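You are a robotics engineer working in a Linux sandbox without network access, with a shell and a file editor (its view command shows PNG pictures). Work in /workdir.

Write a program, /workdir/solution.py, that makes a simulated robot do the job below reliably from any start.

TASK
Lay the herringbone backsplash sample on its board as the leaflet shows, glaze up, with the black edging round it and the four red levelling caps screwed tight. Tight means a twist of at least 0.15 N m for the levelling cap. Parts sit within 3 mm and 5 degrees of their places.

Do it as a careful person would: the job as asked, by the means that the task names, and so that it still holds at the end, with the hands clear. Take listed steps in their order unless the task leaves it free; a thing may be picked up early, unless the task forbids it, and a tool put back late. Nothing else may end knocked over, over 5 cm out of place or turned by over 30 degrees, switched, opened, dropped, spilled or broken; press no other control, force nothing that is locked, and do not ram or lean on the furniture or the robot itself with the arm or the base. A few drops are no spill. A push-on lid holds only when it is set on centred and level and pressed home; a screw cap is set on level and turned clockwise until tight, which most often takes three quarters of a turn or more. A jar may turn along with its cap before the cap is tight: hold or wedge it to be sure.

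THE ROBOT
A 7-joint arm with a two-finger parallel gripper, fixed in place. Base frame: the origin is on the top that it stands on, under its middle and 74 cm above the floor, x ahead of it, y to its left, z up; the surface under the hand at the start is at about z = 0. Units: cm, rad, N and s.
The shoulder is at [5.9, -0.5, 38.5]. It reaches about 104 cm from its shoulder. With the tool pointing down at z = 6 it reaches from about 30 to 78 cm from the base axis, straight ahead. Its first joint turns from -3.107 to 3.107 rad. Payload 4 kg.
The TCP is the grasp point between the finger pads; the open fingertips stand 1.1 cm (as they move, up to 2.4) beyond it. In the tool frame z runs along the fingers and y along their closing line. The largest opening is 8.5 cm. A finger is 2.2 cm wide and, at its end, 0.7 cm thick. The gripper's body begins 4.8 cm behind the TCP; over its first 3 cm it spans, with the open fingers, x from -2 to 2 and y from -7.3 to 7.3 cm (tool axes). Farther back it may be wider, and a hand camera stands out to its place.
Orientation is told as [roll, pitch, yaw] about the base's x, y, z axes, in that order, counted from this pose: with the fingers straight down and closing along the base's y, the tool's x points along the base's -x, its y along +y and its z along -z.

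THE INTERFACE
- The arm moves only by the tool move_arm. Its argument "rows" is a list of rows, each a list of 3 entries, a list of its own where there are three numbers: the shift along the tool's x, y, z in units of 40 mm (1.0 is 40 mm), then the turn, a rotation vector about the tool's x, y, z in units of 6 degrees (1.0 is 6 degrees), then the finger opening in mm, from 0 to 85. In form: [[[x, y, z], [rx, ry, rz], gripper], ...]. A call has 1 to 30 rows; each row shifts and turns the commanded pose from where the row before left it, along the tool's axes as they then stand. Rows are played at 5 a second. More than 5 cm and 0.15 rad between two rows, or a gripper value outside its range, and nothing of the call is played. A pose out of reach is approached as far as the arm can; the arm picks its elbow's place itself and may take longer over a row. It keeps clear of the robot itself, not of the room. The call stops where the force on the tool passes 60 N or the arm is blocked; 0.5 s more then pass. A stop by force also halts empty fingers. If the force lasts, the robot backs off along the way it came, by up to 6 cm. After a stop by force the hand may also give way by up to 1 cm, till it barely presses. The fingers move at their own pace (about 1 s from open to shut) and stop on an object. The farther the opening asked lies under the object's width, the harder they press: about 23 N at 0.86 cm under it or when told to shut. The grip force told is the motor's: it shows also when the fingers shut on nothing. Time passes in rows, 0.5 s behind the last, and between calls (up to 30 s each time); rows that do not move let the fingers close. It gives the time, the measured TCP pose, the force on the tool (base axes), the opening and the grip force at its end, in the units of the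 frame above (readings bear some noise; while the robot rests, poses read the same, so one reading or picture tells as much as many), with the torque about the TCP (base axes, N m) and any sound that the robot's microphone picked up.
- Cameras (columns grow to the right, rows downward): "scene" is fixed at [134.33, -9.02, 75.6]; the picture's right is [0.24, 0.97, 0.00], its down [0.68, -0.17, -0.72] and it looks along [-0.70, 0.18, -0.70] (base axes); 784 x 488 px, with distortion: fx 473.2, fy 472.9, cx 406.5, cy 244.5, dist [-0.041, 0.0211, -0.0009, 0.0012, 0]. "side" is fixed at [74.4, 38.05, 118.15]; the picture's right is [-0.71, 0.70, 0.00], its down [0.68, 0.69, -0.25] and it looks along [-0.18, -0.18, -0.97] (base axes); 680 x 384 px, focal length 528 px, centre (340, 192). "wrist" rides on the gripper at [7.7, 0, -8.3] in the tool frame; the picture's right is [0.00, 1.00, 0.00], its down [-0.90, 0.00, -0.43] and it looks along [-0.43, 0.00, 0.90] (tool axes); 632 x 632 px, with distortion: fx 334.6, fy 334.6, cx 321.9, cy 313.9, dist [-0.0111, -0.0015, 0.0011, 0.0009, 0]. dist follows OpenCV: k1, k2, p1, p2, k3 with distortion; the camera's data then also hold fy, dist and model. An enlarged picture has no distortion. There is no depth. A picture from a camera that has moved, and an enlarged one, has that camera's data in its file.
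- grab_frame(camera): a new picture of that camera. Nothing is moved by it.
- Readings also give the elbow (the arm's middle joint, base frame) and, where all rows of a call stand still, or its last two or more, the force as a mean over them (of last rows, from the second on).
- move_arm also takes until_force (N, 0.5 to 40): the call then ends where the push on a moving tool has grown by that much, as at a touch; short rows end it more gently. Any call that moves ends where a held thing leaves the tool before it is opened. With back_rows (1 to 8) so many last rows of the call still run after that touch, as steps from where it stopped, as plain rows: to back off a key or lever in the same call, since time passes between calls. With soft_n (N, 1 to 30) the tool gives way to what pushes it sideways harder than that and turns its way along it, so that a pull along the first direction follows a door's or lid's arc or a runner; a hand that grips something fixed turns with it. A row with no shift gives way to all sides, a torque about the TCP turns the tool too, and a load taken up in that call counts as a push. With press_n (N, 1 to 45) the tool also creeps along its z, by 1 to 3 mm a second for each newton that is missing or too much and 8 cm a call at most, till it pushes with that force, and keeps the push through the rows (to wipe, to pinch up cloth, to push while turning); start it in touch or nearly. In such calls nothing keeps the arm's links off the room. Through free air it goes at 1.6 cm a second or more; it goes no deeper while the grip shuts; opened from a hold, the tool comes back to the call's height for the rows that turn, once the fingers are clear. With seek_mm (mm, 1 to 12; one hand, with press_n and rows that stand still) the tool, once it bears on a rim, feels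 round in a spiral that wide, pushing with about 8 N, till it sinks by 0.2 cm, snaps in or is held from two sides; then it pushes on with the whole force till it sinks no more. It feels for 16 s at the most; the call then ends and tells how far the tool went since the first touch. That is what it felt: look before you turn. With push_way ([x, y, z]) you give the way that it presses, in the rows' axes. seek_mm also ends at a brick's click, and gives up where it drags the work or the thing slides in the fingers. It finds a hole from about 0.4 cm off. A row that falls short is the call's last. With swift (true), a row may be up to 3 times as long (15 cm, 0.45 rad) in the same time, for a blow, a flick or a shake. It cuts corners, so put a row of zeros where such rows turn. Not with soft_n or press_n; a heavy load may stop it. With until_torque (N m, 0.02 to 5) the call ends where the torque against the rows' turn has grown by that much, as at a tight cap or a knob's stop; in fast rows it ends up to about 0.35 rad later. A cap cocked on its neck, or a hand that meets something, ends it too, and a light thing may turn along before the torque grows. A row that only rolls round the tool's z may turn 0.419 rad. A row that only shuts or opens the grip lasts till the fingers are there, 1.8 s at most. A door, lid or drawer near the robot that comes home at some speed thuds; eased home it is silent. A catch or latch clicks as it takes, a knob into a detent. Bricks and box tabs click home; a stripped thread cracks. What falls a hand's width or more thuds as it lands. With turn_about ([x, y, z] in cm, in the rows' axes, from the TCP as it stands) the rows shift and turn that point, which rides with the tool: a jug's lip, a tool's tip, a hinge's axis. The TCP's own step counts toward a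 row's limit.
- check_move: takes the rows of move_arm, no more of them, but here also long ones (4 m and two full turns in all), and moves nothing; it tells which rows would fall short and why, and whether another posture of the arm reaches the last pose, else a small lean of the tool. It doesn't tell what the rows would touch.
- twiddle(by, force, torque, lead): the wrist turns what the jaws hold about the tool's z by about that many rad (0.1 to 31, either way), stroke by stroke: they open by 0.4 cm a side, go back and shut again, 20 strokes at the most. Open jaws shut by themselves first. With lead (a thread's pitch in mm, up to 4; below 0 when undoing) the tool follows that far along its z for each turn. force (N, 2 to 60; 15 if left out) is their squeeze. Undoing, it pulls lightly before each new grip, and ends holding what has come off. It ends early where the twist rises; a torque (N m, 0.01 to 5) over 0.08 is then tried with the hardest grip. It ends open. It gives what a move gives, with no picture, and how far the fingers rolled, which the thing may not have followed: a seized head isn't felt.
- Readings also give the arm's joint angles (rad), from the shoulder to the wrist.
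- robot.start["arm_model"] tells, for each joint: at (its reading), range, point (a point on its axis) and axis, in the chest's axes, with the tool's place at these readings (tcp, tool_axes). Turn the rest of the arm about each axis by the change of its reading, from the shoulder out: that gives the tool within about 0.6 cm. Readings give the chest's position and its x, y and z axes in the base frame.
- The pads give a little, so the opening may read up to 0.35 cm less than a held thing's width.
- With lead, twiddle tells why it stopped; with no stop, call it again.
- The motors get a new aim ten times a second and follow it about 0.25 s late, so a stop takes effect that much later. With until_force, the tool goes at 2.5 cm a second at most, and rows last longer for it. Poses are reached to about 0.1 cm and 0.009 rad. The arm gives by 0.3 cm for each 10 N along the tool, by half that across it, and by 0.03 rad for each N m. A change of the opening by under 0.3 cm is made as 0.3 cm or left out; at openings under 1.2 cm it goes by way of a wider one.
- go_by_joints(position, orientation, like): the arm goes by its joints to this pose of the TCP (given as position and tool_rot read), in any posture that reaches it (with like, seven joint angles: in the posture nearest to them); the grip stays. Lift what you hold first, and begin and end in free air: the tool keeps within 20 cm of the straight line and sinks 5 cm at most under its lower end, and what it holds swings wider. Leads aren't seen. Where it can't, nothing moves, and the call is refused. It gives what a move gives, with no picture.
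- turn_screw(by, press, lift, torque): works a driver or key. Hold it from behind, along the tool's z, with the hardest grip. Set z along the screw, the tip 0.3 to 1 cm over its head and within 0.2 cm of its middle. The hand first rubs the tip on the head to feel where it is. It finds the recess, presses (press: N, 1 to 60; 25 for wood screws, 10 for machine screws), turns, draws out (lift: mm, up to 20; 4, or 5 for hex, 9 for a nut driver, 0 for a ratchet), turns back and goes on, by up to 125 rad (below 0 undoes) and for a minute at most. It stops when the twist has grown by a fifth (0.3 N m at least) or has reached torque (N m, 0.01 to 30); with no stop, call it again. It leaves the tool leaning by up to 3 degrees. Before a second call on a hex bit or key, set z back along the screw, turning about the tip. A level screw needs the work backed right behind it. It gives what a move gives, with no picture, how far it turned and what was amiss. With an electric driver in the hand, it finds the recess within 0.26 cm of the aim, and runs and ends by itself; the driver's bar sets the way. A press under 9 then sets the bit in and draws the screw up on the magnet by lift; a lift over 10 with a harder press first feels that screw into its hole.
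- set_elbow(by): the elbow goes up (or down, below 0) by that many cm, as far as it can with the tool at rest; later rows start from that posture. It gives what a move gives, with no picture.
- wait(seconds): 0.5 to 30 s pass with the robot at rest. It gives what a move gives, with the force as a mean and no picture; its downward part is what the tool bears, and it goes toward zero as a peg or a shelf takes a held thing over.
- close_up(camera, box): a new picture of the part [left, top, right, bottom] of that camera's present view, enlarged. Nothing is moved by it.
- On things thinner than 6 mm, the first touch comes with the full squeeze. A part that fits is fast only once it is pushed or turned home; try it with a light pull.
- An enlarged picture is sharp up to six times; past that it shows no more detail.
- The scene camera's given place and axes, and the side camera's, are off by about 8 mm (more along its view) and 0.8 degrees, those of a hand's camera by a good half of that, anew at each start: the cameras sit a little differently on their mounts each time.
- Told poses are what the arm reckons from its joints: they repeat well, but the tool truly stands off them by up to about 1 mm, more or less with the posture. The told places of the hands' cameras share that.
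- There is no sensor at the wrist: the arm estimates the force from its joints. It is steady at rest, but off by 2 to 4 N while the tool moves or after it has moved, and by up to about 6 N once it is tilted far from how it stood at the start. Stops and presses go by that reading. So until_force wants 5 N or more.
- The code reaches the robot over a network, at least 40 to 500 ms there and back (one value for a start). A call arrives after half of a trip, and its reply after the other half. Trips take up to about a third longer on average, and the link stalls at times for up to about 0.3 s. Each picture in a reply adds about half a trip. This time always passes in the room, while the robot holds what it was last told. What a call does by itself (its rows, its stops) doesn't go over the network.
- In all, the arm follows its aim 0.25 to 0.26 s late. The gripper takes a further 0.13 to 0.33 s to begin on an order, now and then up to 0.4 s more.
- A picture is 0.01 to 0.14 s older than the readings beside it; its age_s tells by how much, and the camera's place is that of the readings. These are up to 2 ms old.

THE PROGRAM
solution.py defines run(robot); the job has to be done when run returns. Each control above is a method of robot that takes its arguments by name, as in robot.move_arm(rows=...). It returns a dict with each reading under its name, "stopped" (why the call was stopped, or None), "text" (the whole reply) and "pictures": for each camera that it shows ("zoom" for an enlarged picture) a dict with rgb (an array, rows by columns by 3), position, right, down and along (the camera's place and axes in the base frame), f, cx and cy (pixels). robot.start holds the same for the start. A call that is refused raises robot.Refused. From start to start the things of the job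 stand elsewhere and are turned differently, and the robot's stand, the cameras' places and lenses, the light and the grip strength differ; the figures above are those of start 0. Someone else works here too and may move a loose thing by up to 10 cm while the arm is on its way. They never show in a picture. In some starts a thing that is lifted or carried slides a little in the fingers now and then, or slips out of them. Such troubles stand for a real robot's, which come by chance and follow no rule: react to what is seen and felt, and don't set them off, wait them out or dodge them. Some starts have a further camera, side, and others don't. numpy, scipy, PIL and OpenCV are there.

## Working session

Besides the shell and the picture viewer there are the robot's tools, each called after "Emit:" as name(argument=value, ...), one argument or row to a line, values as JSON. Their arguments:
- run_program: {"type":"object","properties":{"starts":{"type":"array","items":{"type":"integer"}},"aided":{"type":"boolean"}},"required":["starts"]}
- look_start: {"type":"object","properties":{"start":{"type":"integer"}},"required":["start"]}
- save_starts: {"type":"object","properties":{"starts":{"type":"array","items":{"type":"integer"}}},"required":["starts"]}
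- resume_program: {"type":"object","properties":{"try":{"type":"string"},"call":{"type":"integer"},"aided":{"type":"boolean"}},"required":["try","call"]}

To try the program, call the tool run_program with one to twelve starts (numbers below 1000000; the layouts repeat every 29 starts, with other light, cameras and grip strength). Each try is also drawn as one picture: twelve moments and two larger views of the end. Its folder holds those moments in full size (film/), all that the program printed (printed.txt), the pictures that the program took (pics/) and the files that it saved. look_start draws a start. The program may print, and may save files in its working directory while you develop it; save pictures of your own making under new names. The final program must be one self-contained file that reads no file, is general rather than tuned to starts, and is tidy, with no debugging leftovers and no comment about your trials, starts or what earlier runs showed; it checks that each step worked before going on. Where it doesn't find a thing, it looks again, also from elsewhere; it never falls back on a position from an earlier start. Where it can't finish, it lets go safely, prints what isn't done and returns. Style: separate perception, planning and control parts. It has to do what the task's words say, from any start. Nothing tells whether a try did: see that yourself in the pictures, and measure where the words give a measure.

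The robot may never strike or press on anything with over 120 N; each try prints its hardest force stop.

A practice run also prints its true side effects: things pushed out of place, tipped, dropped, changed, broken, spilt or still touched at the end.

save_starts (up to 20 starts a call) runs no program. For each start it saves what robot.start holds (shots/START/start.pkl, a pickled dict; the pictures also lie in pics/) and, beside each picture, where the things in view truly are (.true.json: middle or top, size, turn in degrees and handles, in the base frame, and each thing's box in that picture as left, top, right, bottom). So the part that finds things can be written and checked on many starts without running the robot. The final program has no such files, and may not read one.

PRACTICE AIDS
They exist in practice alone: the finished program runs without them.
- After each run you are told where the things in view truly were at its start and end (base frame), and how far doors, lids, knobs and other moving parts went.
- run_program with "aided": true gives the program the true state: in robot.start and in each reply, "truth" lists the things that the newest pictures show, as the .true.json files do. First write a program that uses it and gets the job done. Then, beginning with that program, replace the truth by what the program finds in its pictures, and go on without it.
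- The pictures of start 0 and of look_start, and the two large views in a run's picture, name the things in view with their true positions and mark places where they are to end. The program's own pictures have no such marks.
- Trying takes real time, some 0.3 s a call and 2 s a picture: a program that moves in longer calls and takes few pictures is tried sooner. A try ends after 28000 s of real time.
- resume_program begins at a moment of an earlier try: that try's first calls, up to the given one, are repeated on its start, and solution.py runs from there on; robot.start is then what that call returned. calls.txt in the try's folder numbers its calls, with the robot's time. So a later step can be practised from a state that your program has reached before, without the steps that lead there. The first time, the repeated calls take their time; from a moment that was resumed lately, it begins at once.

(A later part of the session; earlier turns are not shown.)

Emit:
run_program(
  starts=[25,37,49,84,107,131],
  aided=true,
)

```text
start 25: the program crashed; ended at 2 s after 2 calls; force stops 0; side effects: none; picture: runs/010_start25/film.png
truly, at the start (base frame, cm): tile sample board middle [58.1, 20.5, 2.1], turned 139.0 degrees; white half tile middle [68.1, 36.6, 0.5], turned -48.0 degrees; white tile middle [86.0, 11.2, 0.5], turned 128.0 degrees; white tile middle [96.6, -2.2, 0.5], turned 149.0 degrees; white tile middle [78.8, 7.4, 0.5], turned 137.0 degrees; white tile middle [86.2, -6.7, 0.5], turned 127.0 degrees; white half tile middle [41.6, 42.4, 0.5], turned 72.0 degrees; green tile middle [75.1, 0.0, 0.5], turned 136.0 degrees; green half tile middle [51.0, 46.4, 0.5], turned 122.0 degrees; green tile middle [54.5, -18.9, 0.5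], turned 3.0 degrees; green tile middle [68.9, -8.3, 0.5], turned 121.0 degrees; green half tile middle [35.7, 31.5, 0.5], turned -115.0 degrees; green tile middle [74.9, -22.3, 0.5], turned -135.0 degrees; short black edging middle [33.4, 45.3, 0.8], turned 128.0 degrees; short black edging middle [27.4, 50.5, 0.8], turned 137.0 degrees; long black edging middle [27.9, 55.9, 0.8], turned 135.0 degrees
truly, at the end (base frame, cm): tile sample board middle [58.1, 20.5, 2.1], turned 139.0 degrees; white half tile middle [68.1, 36.6, 0.5], turned -48.0 degrees; white tile middle [86.0, 11.2, 0.5], turned 128.0 degrees; white tile middle [96.6, -2.2, 0.5], turned 149.0 degrees; white tile middle [78.8, 7.4, 0.5], turned 137.0 degrees; white tile middle [86.2, -6.7, 0.5], turned 127.0 degrees; white half tile middle [41.6, 42.4, 0.5], turned 72.0 degrees; green tile middle [75.1, 0.0, 0.5], turned 136.0 degrees; green half tile middle [51.0, 46.4, 0.5], turned 122.0 degrees; green tile middle [54.5, -18.9, 0.5], turned 3.0 degrees; green tile middle [68.9, -8.3, 0.5], turned 121.0 degrees; green half tile middle [35.7, 31.5, 0.5], turned -115.0 degrees; green tile middle [74.9, -22.3, 0.5], turned -135.0 degrees; short black edging middle [33.4, 45.3, 0.8], turned 128.0 degrees; short black edging middle [27.4, 50.5, 0.8], turned 137.0 degrees; long black edging middle [27.9, 55.9, 0.8], turned 135.0 degrees
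Traceback (most recent call last):
  File "solution.py", line 10, in run
    a.joints([6,0,40]+52.5*d(az),tool(az,.44)); a.pic()
    ~~~~~~~~^^^^^^^^^^^^^^^^^^^^^^^^^^^^^^^^^^
  File "/workdir/dev/base.py", line 63, in joints
    r=s.call('go_by_joints',position=p.tolist(),orientation=rpy_of(R).tolist(),like=[float(x) for x in like])
  File "/workdir/dev/base.py", line 40, in call
    t=time.time(); r=getattr(s.r,name)(**k); s.n+=1
                     ~~~~~~~~~~~~~~~~~^^^^^
Refused: it found no way there; nothing moved

start 37: the program crashed; ended at 16 s after 10 calls; force stops 0; side effects: none; picture: runs/010_start37/film.png
truly, at the start (base frame, cm): tile sample board middle [45.8, -11.6, 2.1], turned 45.0 degrees; white half tile middle [90.9, 18.8, 0.5], turned -135.0 degrees; white tile middle [40.2, -40.2, 0.5], turned 55.0 degrees; white tile middle [7.8, -46.7, 0.5], turned 166.0 degrees; white tile middle [32.5, -35.1, 0.5], turned 24.0 degrees; white tile middle [27.3, -46.7, 0.5], turned 147.0 degrees; white half tile middle [64.5, 0.8, 0.5], turned 48.0 degrees; green tile middle [28.3, -27.1, 0.5], turned 47.0 degrees; green half tile middle [56.5, 8.1, 0.5], turned 33.0 degrees; green tile middle [13.9, -35.4, 0.5], turned -117.0 degrees; green tile middle [20.9, -18.5, 0.5], turned 115.0 degrees; green half tile middle [71.2, -10.9, 0.5], turned -171.0 degrees; green tile middle [2.9, -26.2, 0.5], turned -5.0 degrees; short black edging middle [76.4, 10.0, 0.8], turned 46.0 degrees; short black edging middle [76.7, 14.3, 0.8], turned 45.0 degrees; long black edging middle [75.5, 21.9, 0.8], turned 42.0 degrees
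truly, at the end (base frame, cm): tile sample board middle [45.8, -11.6, 2.1], turned 45.0 degrees; white half tile middle [90.9, 18.8, 0.5], turned -135.0 degrees; white tile middle [40.2, -40.2, 0.5], turned 55.0 degrees; white tile middle [7.8, -46.7, 0.5], turned 166.0 degrees; white tile middle [32.5, -35.1, 0.5], turned 24.0 degrees; white tile middle [27.3, -46.7, 0.5], turned 147.0 degrees; white half tile middle [64.5, 0.8, 0.5], turned 48.0 degrees; green tile middle [28.3, -27.1, 0.5], turned 47.0 degrees; green half tile middle [56.5, 8.1, 0.5], turned 33.0 degrees; green tile middle [13.9, -35.4, 0.5], turned -117.0 degrees; green tile middle [20.9, -18.5, 0.5], turned 115.0 degrees; green half tile middle [71.2, -10.9, 0.5], turned -171.0 degrees; green tile middle [2.9, -26.2, 0.5], turned -5.0 degrees; short black edging middle [76.4, 10.0, 0.8], turned 46.0 degrees; short black edging middle [76.7, 14.3, 0.8], turned 45.0 degrees; long black edging middle [75.5, 21.9, 0.8], turned 42.0 degrees
Traceback (most recent call last):
  File "solution.py", line 10, in run
    a.joints([6,0,40]+52.5*d(az),tool(az,.44)); a.pic()
    ~~~~~~~~^^^^^^^^^^^^^^^^^^^^^^^^^^^^^^^^^^
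  File "/workdir/dev/base.py", line 63, in joints
    r=s.call('go_by_joints',position=p.tolist(),orientation=rpy_of(R).tolist(),like=[float(x) for x in like])
  File "/workdir/dev/base.py", line 40, in call
    t=time.time(); r=getattr(s.r,name)(**k); s.n+=1
                     ~~~~~~~~~~~~~~~~~^^^^^
Refused: it found no way there; nothing moved

start 49: the program crashed; ended at 2 s after 2 calls; force stops 0; side effects: none; picture: runs/010_start49/film.png
truly, at the start (base frame, cm): tile sample board middle [59.5, 15.8, 2.1], turned -137.0 degrees; white half tile middle [48.0, 39.2, 0.5], turned 161.0 degrees; white tile middle [89.9, 2.7, 0.5], turned 139.0 degrees; white tile middle [101.8, -8.7, 0.5], turned 127.0 degrees; white tile middle [79.3, -0.1, 0.5], turned 131.0 degrees; white tile middle [92.3, -13.2, 0.5], turned 133.0 degrees; white half tile middle [36.2, 30.6, 0.5], turned -46.0 degrees; green tile middle [70.8, -4.2, 0.5], turned -39.0 degrees; green half tile middle [44.9, 25.9, 0.5], turned -44.0 degrees; green tile middle [89.9, -26.8, 0.5], turned 14.0 degrees; green tile middle [65.3, -12.5, 0.5], turned 124.0 degrees; green half tile middle [33.0, 22.0, 0.5], turned -51.0 degrees; green tile middle [61.8, -30.7, 0.5], turned -23.0 degrees; short black edging middle [32.8, 34.6, 0.8], turned 133.0 degrees; short black edging middle [33.4, 40.2, 0.8], turned 135.0 degrees; long black edging middle [29.0, 41.6, 0.8], turned 137.0 degrees
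truly, at the end (base frame, cm): tile sample board middle [59.5, 15.8, 2.1], turned -137.0 degrees; white half tile middle [48.0, 39.2, 0.5], turned 161.0 degrees; white tile middle [89.9, 2.7, 0.5], turned 139.0 degrees; white tile middle [101.8, -8.7, 0.5], turned 127.0 degrees; white tile middle [79.3, -0.1, 0.5], turned 131.0 degrees; white tile middle [92.3, -13.2, 0.5], turned 133.0 degrees; white half tile middle [36.2, 30.6, 0.5], turned -46.0 degrees; green tile middle [70.8, -4.2, 0.5], turned -39.0 degrees; green half tile middle [44.9, 25.9, 0.5], turned -44.0 degrees; green tile middle [89.9, -26.8, 0.5], turned 14.0 degrees; green tile middle [65.3, -12.5, 0.5], turned 124.0 degrees; green half tile middle [33.0, 22.0, 0.5], turned -51.0 degrees; green tile middle [61.8, -30.7, 0.5], turned -23.0 degrees; short black edging middle [32.8, 34.6, 0.8], turned 133.0 degrees; short black edging middle [33.4, 40.2, 0.8], turned 135.0 degrees; long black edging middle [29.0, 41.6, 0.8], turned 137.0 degrees
Traceback (most recent call last):
  File "solution.py", line 10, in run
    a.joints([6,0,40]+52.5*d(az),tool(az,.44)); a.pic()
    ~~~~~~~~^^^^^^^^^^^^^^^^^^^^^^^^^^^^^^^^^^
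  File "/workdir/dev/base.py", line 63, in joints
    r=s.call('go_by_joints',position=p.tolist(),orientation=rpy_of(R).tolist(),like=[float(x) for x in like])
  File "/workdir/dev/base.py", line 40, in call
    t=time.time(); r=getattr(s.r,name)(**k); s.n+=1
                     ~~~~~~~~~~~~~~~~~^^^^^
Refused: it found no way there; nothing moved

start 84: the program crashed; ended at 20 s after 10 calls; force stops 0; side effects: none; picture: runs/010_start84/film.png
truly, at the start (base frame, cm): tile sample board middle [50.1, 2.8, 2.1], turned 89.0 degrees; white half tile middle [58.7, 25.1, 0.5], turned 111.0 degrees; white tile middle [63.6, -21.0, 0.5], turned 94.0 degrees; white tile middle [64.6, -37.5, 0.5], turned 106.0 degrees; white tile middle [55.6, -21.7, 0.5], turned 93.0 degrees; white tile middle [55.3, -35.4, 0.5], turned 91.0 degrees; white half tile middle [50.1, 25.0, 0.5], turned 89.0 degrees; green tile middle [47.8, -20.5, 0.5], turned 88.0 degrees; green half tile middle [31.8, 35.5, 0.5], turned 119.0 degrees; green tile middle [26.7, -24.2, 0.5], turned -62.0 degrees; green tile middle [40.2, -26.5, 0.5], turned 98.0 degrees; green half tile middle [39.1, 26.2, 0.5], turned 80.0 degrees; green tile middle [28.4, -42.0, 0.5], turned 100.0 degrees; short black edging middle [58.7, 42.7, 0.8], turned 100.0 degrees; short black edging middle [59.5, 52.4, 0.8], turned -90.0 degrees; long black edging middle [30.8, 47.7, 0.8], turned -84.0 degrees
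truly, at the end (base frame, cm): tile sample board middle [50.1, 2.8, 2.1], turned 89.0 degrees; white half tile middle [58.7, 25.1, 0.5], turned 111.0 degrees; white tile middle [63.6, -21.0, 0.5], turned 94.0 degrees; white tile middle [64.6, -37.5, 0.5], turned 106.0 degrees; white tile middle [55.6, -21.7, 0.5], turned 93.0 degrees; white tile middle [55.3, -35.4, 0.5], turned 91.0 degrees; white half tile middle [50.1, 25.0, 0.5], turned 89.0 degrees; green tile middle [47.8, -20.5, 0.5], turned 88.0 degrees; green half tile middle [31.8, 35.5, 0.5], turned 119.0 degrees; green tile middle [26.7, -24.2, 0.5], turned -62.0 degrees; green tile middle [40.2, -26.5, 0.5], turned 98.0 degrees; green half tile middle [39.1, 26.2, 0.5], turned 80.0 degrees; green tile middle [28.4, -42.0, 0.5], turned 100.0 degrees; short black edging middle [58.7, 42.7, 0.8], turned 100.0 degrees; short black edging middle [59.5, 52.4, 0.8], turned -90.0 degrees; long black edging middle [30.8, 47.7, 0.8], turned -84.0 degrees
Traceback (most recent call last):
  File "solution.py", line 10, in run
    a.joints([6,0,40]+52.5*d(az),tool(az,.44)); a.pic()
    ~~~~~~~~^^^^^^^^^^^^^^^^^^^^^^^^^^^^^^^^^^
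  File "/workdir/dev/base.py", line 63, in joints
    r=s.call('go_by_joints',position=p.tolist(),orientation=rpy_of(R).tolist(),like=[float(x) for x in like])
  File "/workdir/dev/base.py", line 40, in call
    t=time.time(); r=getattr(s.r,name)(**k); s.n+=1
                     ~~~~~~~~~~~~~~~~~^^^^^
Refused: it found no way there; nothing moved

start 107: the program crashed; ended at 2 s after 2 calls; force stops 0; side effects: none; picture: runs/010_start107/film.png
truly, at the start (base frame, cm): tile sample board middle [59.5, 15.8, 2.1], turned -137.0 degrees; white half tile middle [48.0, 39.2, 0.5], turned 161.0 degrees; white tile middle [89.9, 2.7, 0.5], turned 139.0 degrees; white tile middle [101.8, -8.7, 0.5], turned 127.0 degrees; white tile middle [79.3, -0.1, 0.5], turned 131.0 degrees; white tile middle [92.3, -13.2, 0.5], turned 133.0 degrees; white half tile middle [36.2, 30.6, 0.5], turned -46.0 degrees; green tile middle [70.8, -4.2, 0.5], turned -39.0 degrees; green half tile middle [44.9, 25.9, 0.5], turned -44.0 degrees; green tile middle [89.9, -26.8, 0.5], turned 14.0 degrees; green tile middle [65.3, -12.5, 0.5], turned 124.0 degrees; green half tile middle [33.0, 22.0, 0.5], turned -51.0 degrees; green tile middle [61.8, -30.7, 0.5], turned -23.0 degrees; short black edging middle [32.8, 34.6, 0.8], turned 133.0 degrees; short black edging middle [33.4, 40.2, 0.8], turned 135.0 degrees; long black edging middle [29.0, 41.6, 0.8], turned 137.0 degrees
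truly, at the end (base frame, cm): tile sample board middle [59.5, 15.8, 2.1], turned -137.0 degrees; white half tile middle [48.0, 39.2, 0.5], turned 161.0 degrees; white tile middle [89.9, 2.7, 0.5], turned 139.0 degrees; white tile middle [101.8, -8.7, 0.5], turned 127.0 degrees; white tile middle [79.3, -0.1, 0.5], turned 131.0 degrees; white tile middle [92.3, -13.2, 0.5], turned 133.0 degrees; white half tile middle [36.2, 30.6, 0.5], turned -46.0 degrees; green tile middle [70.8, -4.2, 0.5], turned -39.0 degrees; green half tile middle [44.9, 25.9, 0.5], turned -44.0 degrees; green tile middle [89.9, -26.8, 0.5], turned 14.0 degrees; green tile middle [65.3, -12.5, 0.5], turned 124.0 degrees; green half tile middle [33.0, 22.0, 0.5], turned -51.0 degrees; green tile middle [61.8, -30.7, 0.5], turned -23.0 degrees; short black edging middle [32.8, 34.6, 0.8], turned 133.0 degrees; short black edging middle [33.4, 40.2, 0.8], turned 135.0 degrees; long black edging middle [29.0, 41.6, 0.8], turned 137.0 degrees
Traceback (most recent call last):
  File "solution.py", line 10, in run
    a.joints([6,0,40]+52.5*d(az),tool(az,.44)); a.pic()
    ~~~~~~~~^^^^^^^^^^^^^^^^^^^^^^^^^^^^^^^^^^
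  File "/workdir/dev/base.py", line 63, in joints
    r=s.call('go_by_joints',position=p.tolist(),orientation=rpy_of(R).tolist(),like=[float(x) for x in like])
  File "/workdir/dev/base.py", line 40, in call
    t=time.time(); r=getattr(s.r,name)(**k); s.n+=1
                     ~~~~~~~~~~~~~~~~~^^^^^
Refused: it found no way there; nothing moved

start 131: the program crashed; ended at 20 s after 10 calls; force stops 0; side effects: none; picture: runs/010_start131/film.png
truly, at the start (base frame, cm): tile sample board middle [53.8, 18.4, 2.1], turned 135.0 degrees; white half tile middle [45.5, 51.1, 0.5], turned 69.0 degrees; white tile middle [86.9, 8.9, 0.5], turned -37.0 degrees; white tile middle [97.7, -5.0, 0.5], turned -47.0 degrees; white tile middle [78.0, -0.1, 0.5], turned 139.0 degrees; white tile middle [94.0, -13.8, 0.5], turned 116.0 degrees; white half tile middle [42.9, 38.0, 0.5], turned 140.0 degrees; green tile middle [69.5, -1.9, 0.5], turned 133.0 degrees; green half tile middle [37.1, 34.0, 0.5], turned 126.0 degrees; green tile middle [81.3, -18.2, 0.5], turned -118.0 degrees; green tile middle [66.6, -8.7, 0.5], turned 133.0 degrees; green half tile middle [29.6, 27.2, 0.5], turned 121.0 degrees; green tile middle [71.0, -28.6, 0.5], turned 119.0 degrees; short black edging middle [26.9, 44.2, 0.8], turned 130.0 degrees; short black edging middle [14.5, 56.4, 0.8], turned 128.0 degrees; long black edging middle [18.7, 46.7, 0.8], turned 141.0 degrees
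truly, at the end (base frame, cm): tile sample board middle [53.8, 18.4, 2.1], turned 135.0 degrees; white half tile middle [45.5, 51.1, 0.5], turned 69.0 degrees; white tile middle [86.9, 8.9, 0.5], turned -37.0 degrees; white tile middle [97.7, -5.0, 0.5], turned -47.0 degrees; white tile middle [78.0, -0.1, 0.5], turned 139.0 degrees; white tile middle [94.0, -13.8, 0.5], turned 116.0 degrees; white half tile middle [42.9, 38.0, 0.5], turned 140.0 degrees; green tile middle [69.5, -1.9, 0.5], turned 133.0 degrees; green half tile middle [37.1, 34.0, 0.5], turned 126.0 degrees; green tile middle [81.3, -18.2, 0.5], turned -118.0 degrees; green tile middle [66.6, -8.7, 0.5], turned 133.0 degrees; green half tile middle [29.6, 27.2, 0.5], turned 121.0 degrees; green tile middle [71.0, -28.6, 0.5], turned 119.0 degrees; short black edging middle [26.9, 44.2, 0.8], turned 130.0 degrees; short black edging middle [14.5, 56.4, 0.8], turned 128.0 degrees; long black edging middle [18.7, 46.7, 0.8], turned 141.0 degrees
Traceback (most recent call last):
  File "solution.py", line 10, in run
    a.joints([6,0,40]+52.5*d(az),tool(az,.44)); a.pic()
    ~~~~~~~~^^^^^^^^^^^^^^^^^^^^^^^^^^^^^^^^^^
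  File "/workdir/dev/base.py", line 63, in joints
    r=s.call('go_by_joints',position=p.tolist(),orientation=rpy_of(R).tolist(),like=[float(x) for x in like])
  File "/workdir/dev/base.py", line 40, in call
    t=time.time(); r=getattr(s.r,name)(**k); s.n+=1
                     ~~~~~~~~~~~~~~~~~^^^^^
Refused: it found no way there; nothing moved
```

```bash
cd /workdir; ls; ls src dev runs; cat src/a_kit.py
```

```text
dev
pics
runs
shots
solution.py
src
start0
dev:
__pycache__
base.py
fitboard.py
fitcap.py
fitleaf.py
geo.py
leaf0.npy
m1.png
m2.png
mont.py
scenes0.png
scenes1.png
scenes2.png
scenes3.png
scenes4.png
truth.py
x0.npy

runs:
003_start0
004_start0
005_start0
006_start0
007_start0
008_start0
009_start0
010_start107
010_start131
010_start25
010_start37
010_start49
010_start84

src:
a_kit.py
b_perception.py
"""Lays the herringbone backsplash sample: twelve tiles, three edgings and four levelling caps.

Lengths are in cm, angles in rad, forces in N. The parts of this file, in order: the kit, perception,
planning, control, and the job that ties them together.
"""
import copy
import itertools
from dataclasses import dataclass, replace

import cv2
import numpy as np
from scipy.optimize import least_squares
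from scipy.spatial.transform import Rotation

# ======================================================================================================
# The kit, the leaflet's steps and the hand's measures
# ======================================================================================================

UP = np.array([0.0, 0.0, 1.0])
QUARTER = np.pi / 2


@dataclass(frozen=True)
class Kind:
    """A sort of part. Its own x runs along its length; its origin is the middle of its underside."""
    name: str
    shape: str
    colour: str
    length: float
    width: float
    height: float
    grip_width: float
    grip_height: float  # of the fingertips above the underside

    @property
    def turns(self):
        """The turns about the vertical that leave it looking the same."""
        count = 12 if self.shape == "cap" else 4 if self.length == self.width else 2
        return 2 * np.pi * np.arange(count) / count


WHITE = Kind("white tile", "tile", "white", 10.3, 4.9, 1.0, 4.9, 0.3)
GREEN = Kind("green tile", "tile", "green", 10.3, 4.9, 1.0, 4.9, 0.3)
WHITE_HALF = Kind("white half tile", "tile", "white", 4.9, 4.9, 1.0, 4.9, 0.3)
GREEN_HALF = Kind("green half tile", "tile", "green", 4.9, 4.9, 1.0, 4.9, 0.3)
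LONG_EDGING = Kind("long edging", "edging", "black", 30.3, 1.4, 1.5, 1.4, 0.35)
SHORT_EDGING = Kind("short edging", "edging", "black", 21.5, 1.4, 1.5, 1.4, 0.35)
CAP = Kind("levelling cap", "cap", "red", 3.56, 3.56, 2.87, 2.6, 0.95)
TILES = (WHITE, GREEN, WHITE_HALF, GREEN_HALF)

EDGING_SHOULDER = 1.15  # where its flat sides end and its round top begins
CAP_FLANGE = 0.5
CAP_LEAD_MM = 1.5
CAP_TIGHT = 0.15  # N m

# The board's frame has its origin in the middle of the tiled field, and y toward the long edging.
PITCH = 5.4
BED = 1.6
TILE_TOP = BED + 1.0
RIM_TOP = 2.2
RIM_WIDTH = 0.9
RIM_INSIDE = np.array([15.21, 11.56])  # half sizes
RIM_MIDDLE = np.array([0.0, 0.95])
SPACER_HEIGHT = 1.9  # of a spacer's middle
STUD_TOP = 4.2
STUDS = np.array([[-1.5, 1], [1.5, 1], [-1.5, -1], [1.5, -1]]) * PITCH


@dataclass(frozen=True)
class Place:
    """Where a part belongs, in the board's frame."""
    kind: Kind
    x: float
    y: float
    angle: float = 0.0

    def __str__(self):
        return f"{self.kind.name} at ({self.x:.1f}, {self.y:.1f}) on the board"


def cell(kind, column, row):
    """A tile's place; columns count from the left, rows from the long edging. White tiles lie across."""
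    return Place(kind, (column - 2) * PITCH, (1.5 - row) * PITCH, QUARTER if kind is WHITE else 0.0)


LEAFLET_STEPS = (
    (cell(WHITE, 0, 1.5), cell(WHITE, 3, 2.5), cell(WHITE_HALF, 2, 3)),
    (cell(WHITE, 1, 0.5), cell(WHITE, 4, 1.5), cell(WHITE_HALF, 2, 0)),
    (cell(GREEN, 0.5, 3), cell(GREEN, 1.5, 2), cell(GREEN_HALF, 4, 3)),
    (cell(GREEN, 2.5, 1), cell(GREEN, 3.5, 0), cell(GREEN_HALF, 0, 0)),
    (Place(LONG_EDGING, 0, 11.75), Place(SHORT_EDGING, -14.45, 0.22, QUARTER),
     Place(SHORT_EDGING, 14.45, 0.22, QUARTER)),
    tuple(Place(CAP, x, y) for x, y in STUDS),
)
PLACES = tuple(itertools.chain(*LEAFLET_STEPS))


def spacer_places():
    """A spacer sits on each cell edge that no tile spans, save along the side without edging."""
    spanned = [(p.x, p.y) for p in PLACES if p.kind in (WHITE, GREEN)]
    edges = [((c - 2.5) * PITCH, (1.5 - r) * PITCH) for r in range(4) for c in range(6)]
    edges += [((c - 2) * PITCH, (2 - r) * PITCH) for r in range(4) for c in range(5)]
    return np.array([(*e, SPACER_HEIGHT) for e in edges if not any(np.allclose(e, s) for s in spanned)])


SPACERS = spacer_places()

# The leaflet is an A3 sheet that leans back on a stand. Its print, from the middle of its lower edge:
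# middle across and up, width, height, darkness.
SHEET_WIDTH, SHEET_HEIGHT, SHEET_LEAN, STAND_DEPTH = 42.0, 29.7, np.radians(30), 19.0
SHEET_PRINT = ((-0.3, 28.3, 38.5, 1.5, 0.5), (-15.1, 21.3, 7.4, 5.2, 0.65), (-5.1, 21.4, 7.4, 5.2, 0.2),
               (5.1, 21.4, 7.4, 5.2, 0.2), (15.1, 21.4, 7.4, 5.2, 0.35), (-15.1, 12.6, 7.4, 5.2, 0.4),
               (-5.1, 12.6, 7.4, 5.2, 0.45), (5.1, 12.6, 7.4, 5.2, 0.45), (-10.1, 4.6, 9.2, 6.4, 0.75),
               (10.1, 4.5, 9.0, 6.9, 0.75))

WIDEST = 8.5
FINGER_WIDTH, FINGER_THICKNESS = 2.2, 0.7


def fingertip(opening):
    """How far the fingertips stand beyond the TCP; their links swing on an arc as they open."""
    return np.sqrt(5.715 ** 2 - (opening / 2 - 0.55) ** 2) - 3.295


def wrap(angle):
    return (angle + np.pi) % (2 * np.pi) - np.pi


def direction(angle):
    return np.array([np.cos(angle), np.sin(angle), 0.0])


def box_corners(xs, ys, zs):
    return np.array(list(itertools.product(xs, ys, zs)), float)


@dataclass(frozen=True, eq=False)
class Frame:
    """A rigid pose: its axes as columns, and its origin."""
    axes: np.ndarray
    origin: np.ndarray

    @staticmethod
    def level(x, y, z=0.0, angle=0.0):
        c, s = np.cos(angle), np.sin(angle)
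        return Frame(np.array([[c, -s, 0], [s, c, 0], [0, 0, 1.0]]), np.array([x, y, z], float))

    @property
    def angle(self):
        return float(np.arctan2(-self.axes[0, 1], self.axes[1, 1]))

    @property
    def lean(self):
        return float(np.arccos(np.clip(self.axes[2, 2], -1, 1)))

    def __call__(self, points):
        return np.asarray(points, float) @ self.axes.T + self.origin

    def __mul__(self, other):
        return Frame(self.axes @ other.axes, self(other.origin))

    def local(self, points):
        return (np.asarray(points, float) - self.origin) @ self.axes

    def inverse(self):
        return Frame(self.axes.T, -self.origin @ self.axes)

    def nudged(self, change):
        """Shifted along, then turned about, its own axes: x, y, z and a rotation vector."""
        return self * Frame(Rotation.from_rotvec(change[3:]).as_matrix(), np.array(change[:3], float))


@dataclass(eq=False)
class Part:
    """A part where it was last seen."""
    kind: Kind
    frame: Frame
    score: float = 1.0


def place_frame(board, place):
    return board * Frame.level(place.x, place.y, TILE_TOP if place.kind is CAP else BED, place.angle)


def part_corners(kind, margin=0.0):
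    x, y = kind.length / 2 + margin, kind.width / 2 + margin
    return box_corners((-x, x), (-y, y), (0, kind.height))


def rectangle_distance(frame, length, width, points):
    """Signed distance in plan from a rectangle about the frame's origin; below 0 inside."""
    excess = np.abs(frame.local(points)[..., :2]) - (length / 2, width / 2)
    return np.linalg.norm(np.maximum(excess, 0), axis=-1) + np.minimum(excess.max(axis=-1), 0)


def board_distance(board, points):
    return rectangle_distance(board * Frame.level(*RIM_MIDDLE), *2 * (RIM_INSIDE + RIM_WIDTH), points)


def part_distance(part, points):
    if part.kind is CAP:
        return np.linalg.norm(part.frame.local(points)[..., :2], axis=-1) - CAP.width / 2
    return rectangle_distance(part.frame, part.kind.length, part.kind.width, points)


def stand_corners(leaflet):
    """The leaflet's frame has its origin under the sheet's lower edge, and x toward the reader."""
    section = ((0, 0), (-SHEET_HEIGHT * np.sin(SHEET_LEAN), SHEET_HEIGHT * np.cos(SHEET_LEAN) + 0.2),
               (-STAND_DEPTH, 0))
    return leaflet([(x, y, z) for y in (-SHEET_WIDTH / 2, SHEET_WIDTH / 2) for x, z in section])
```

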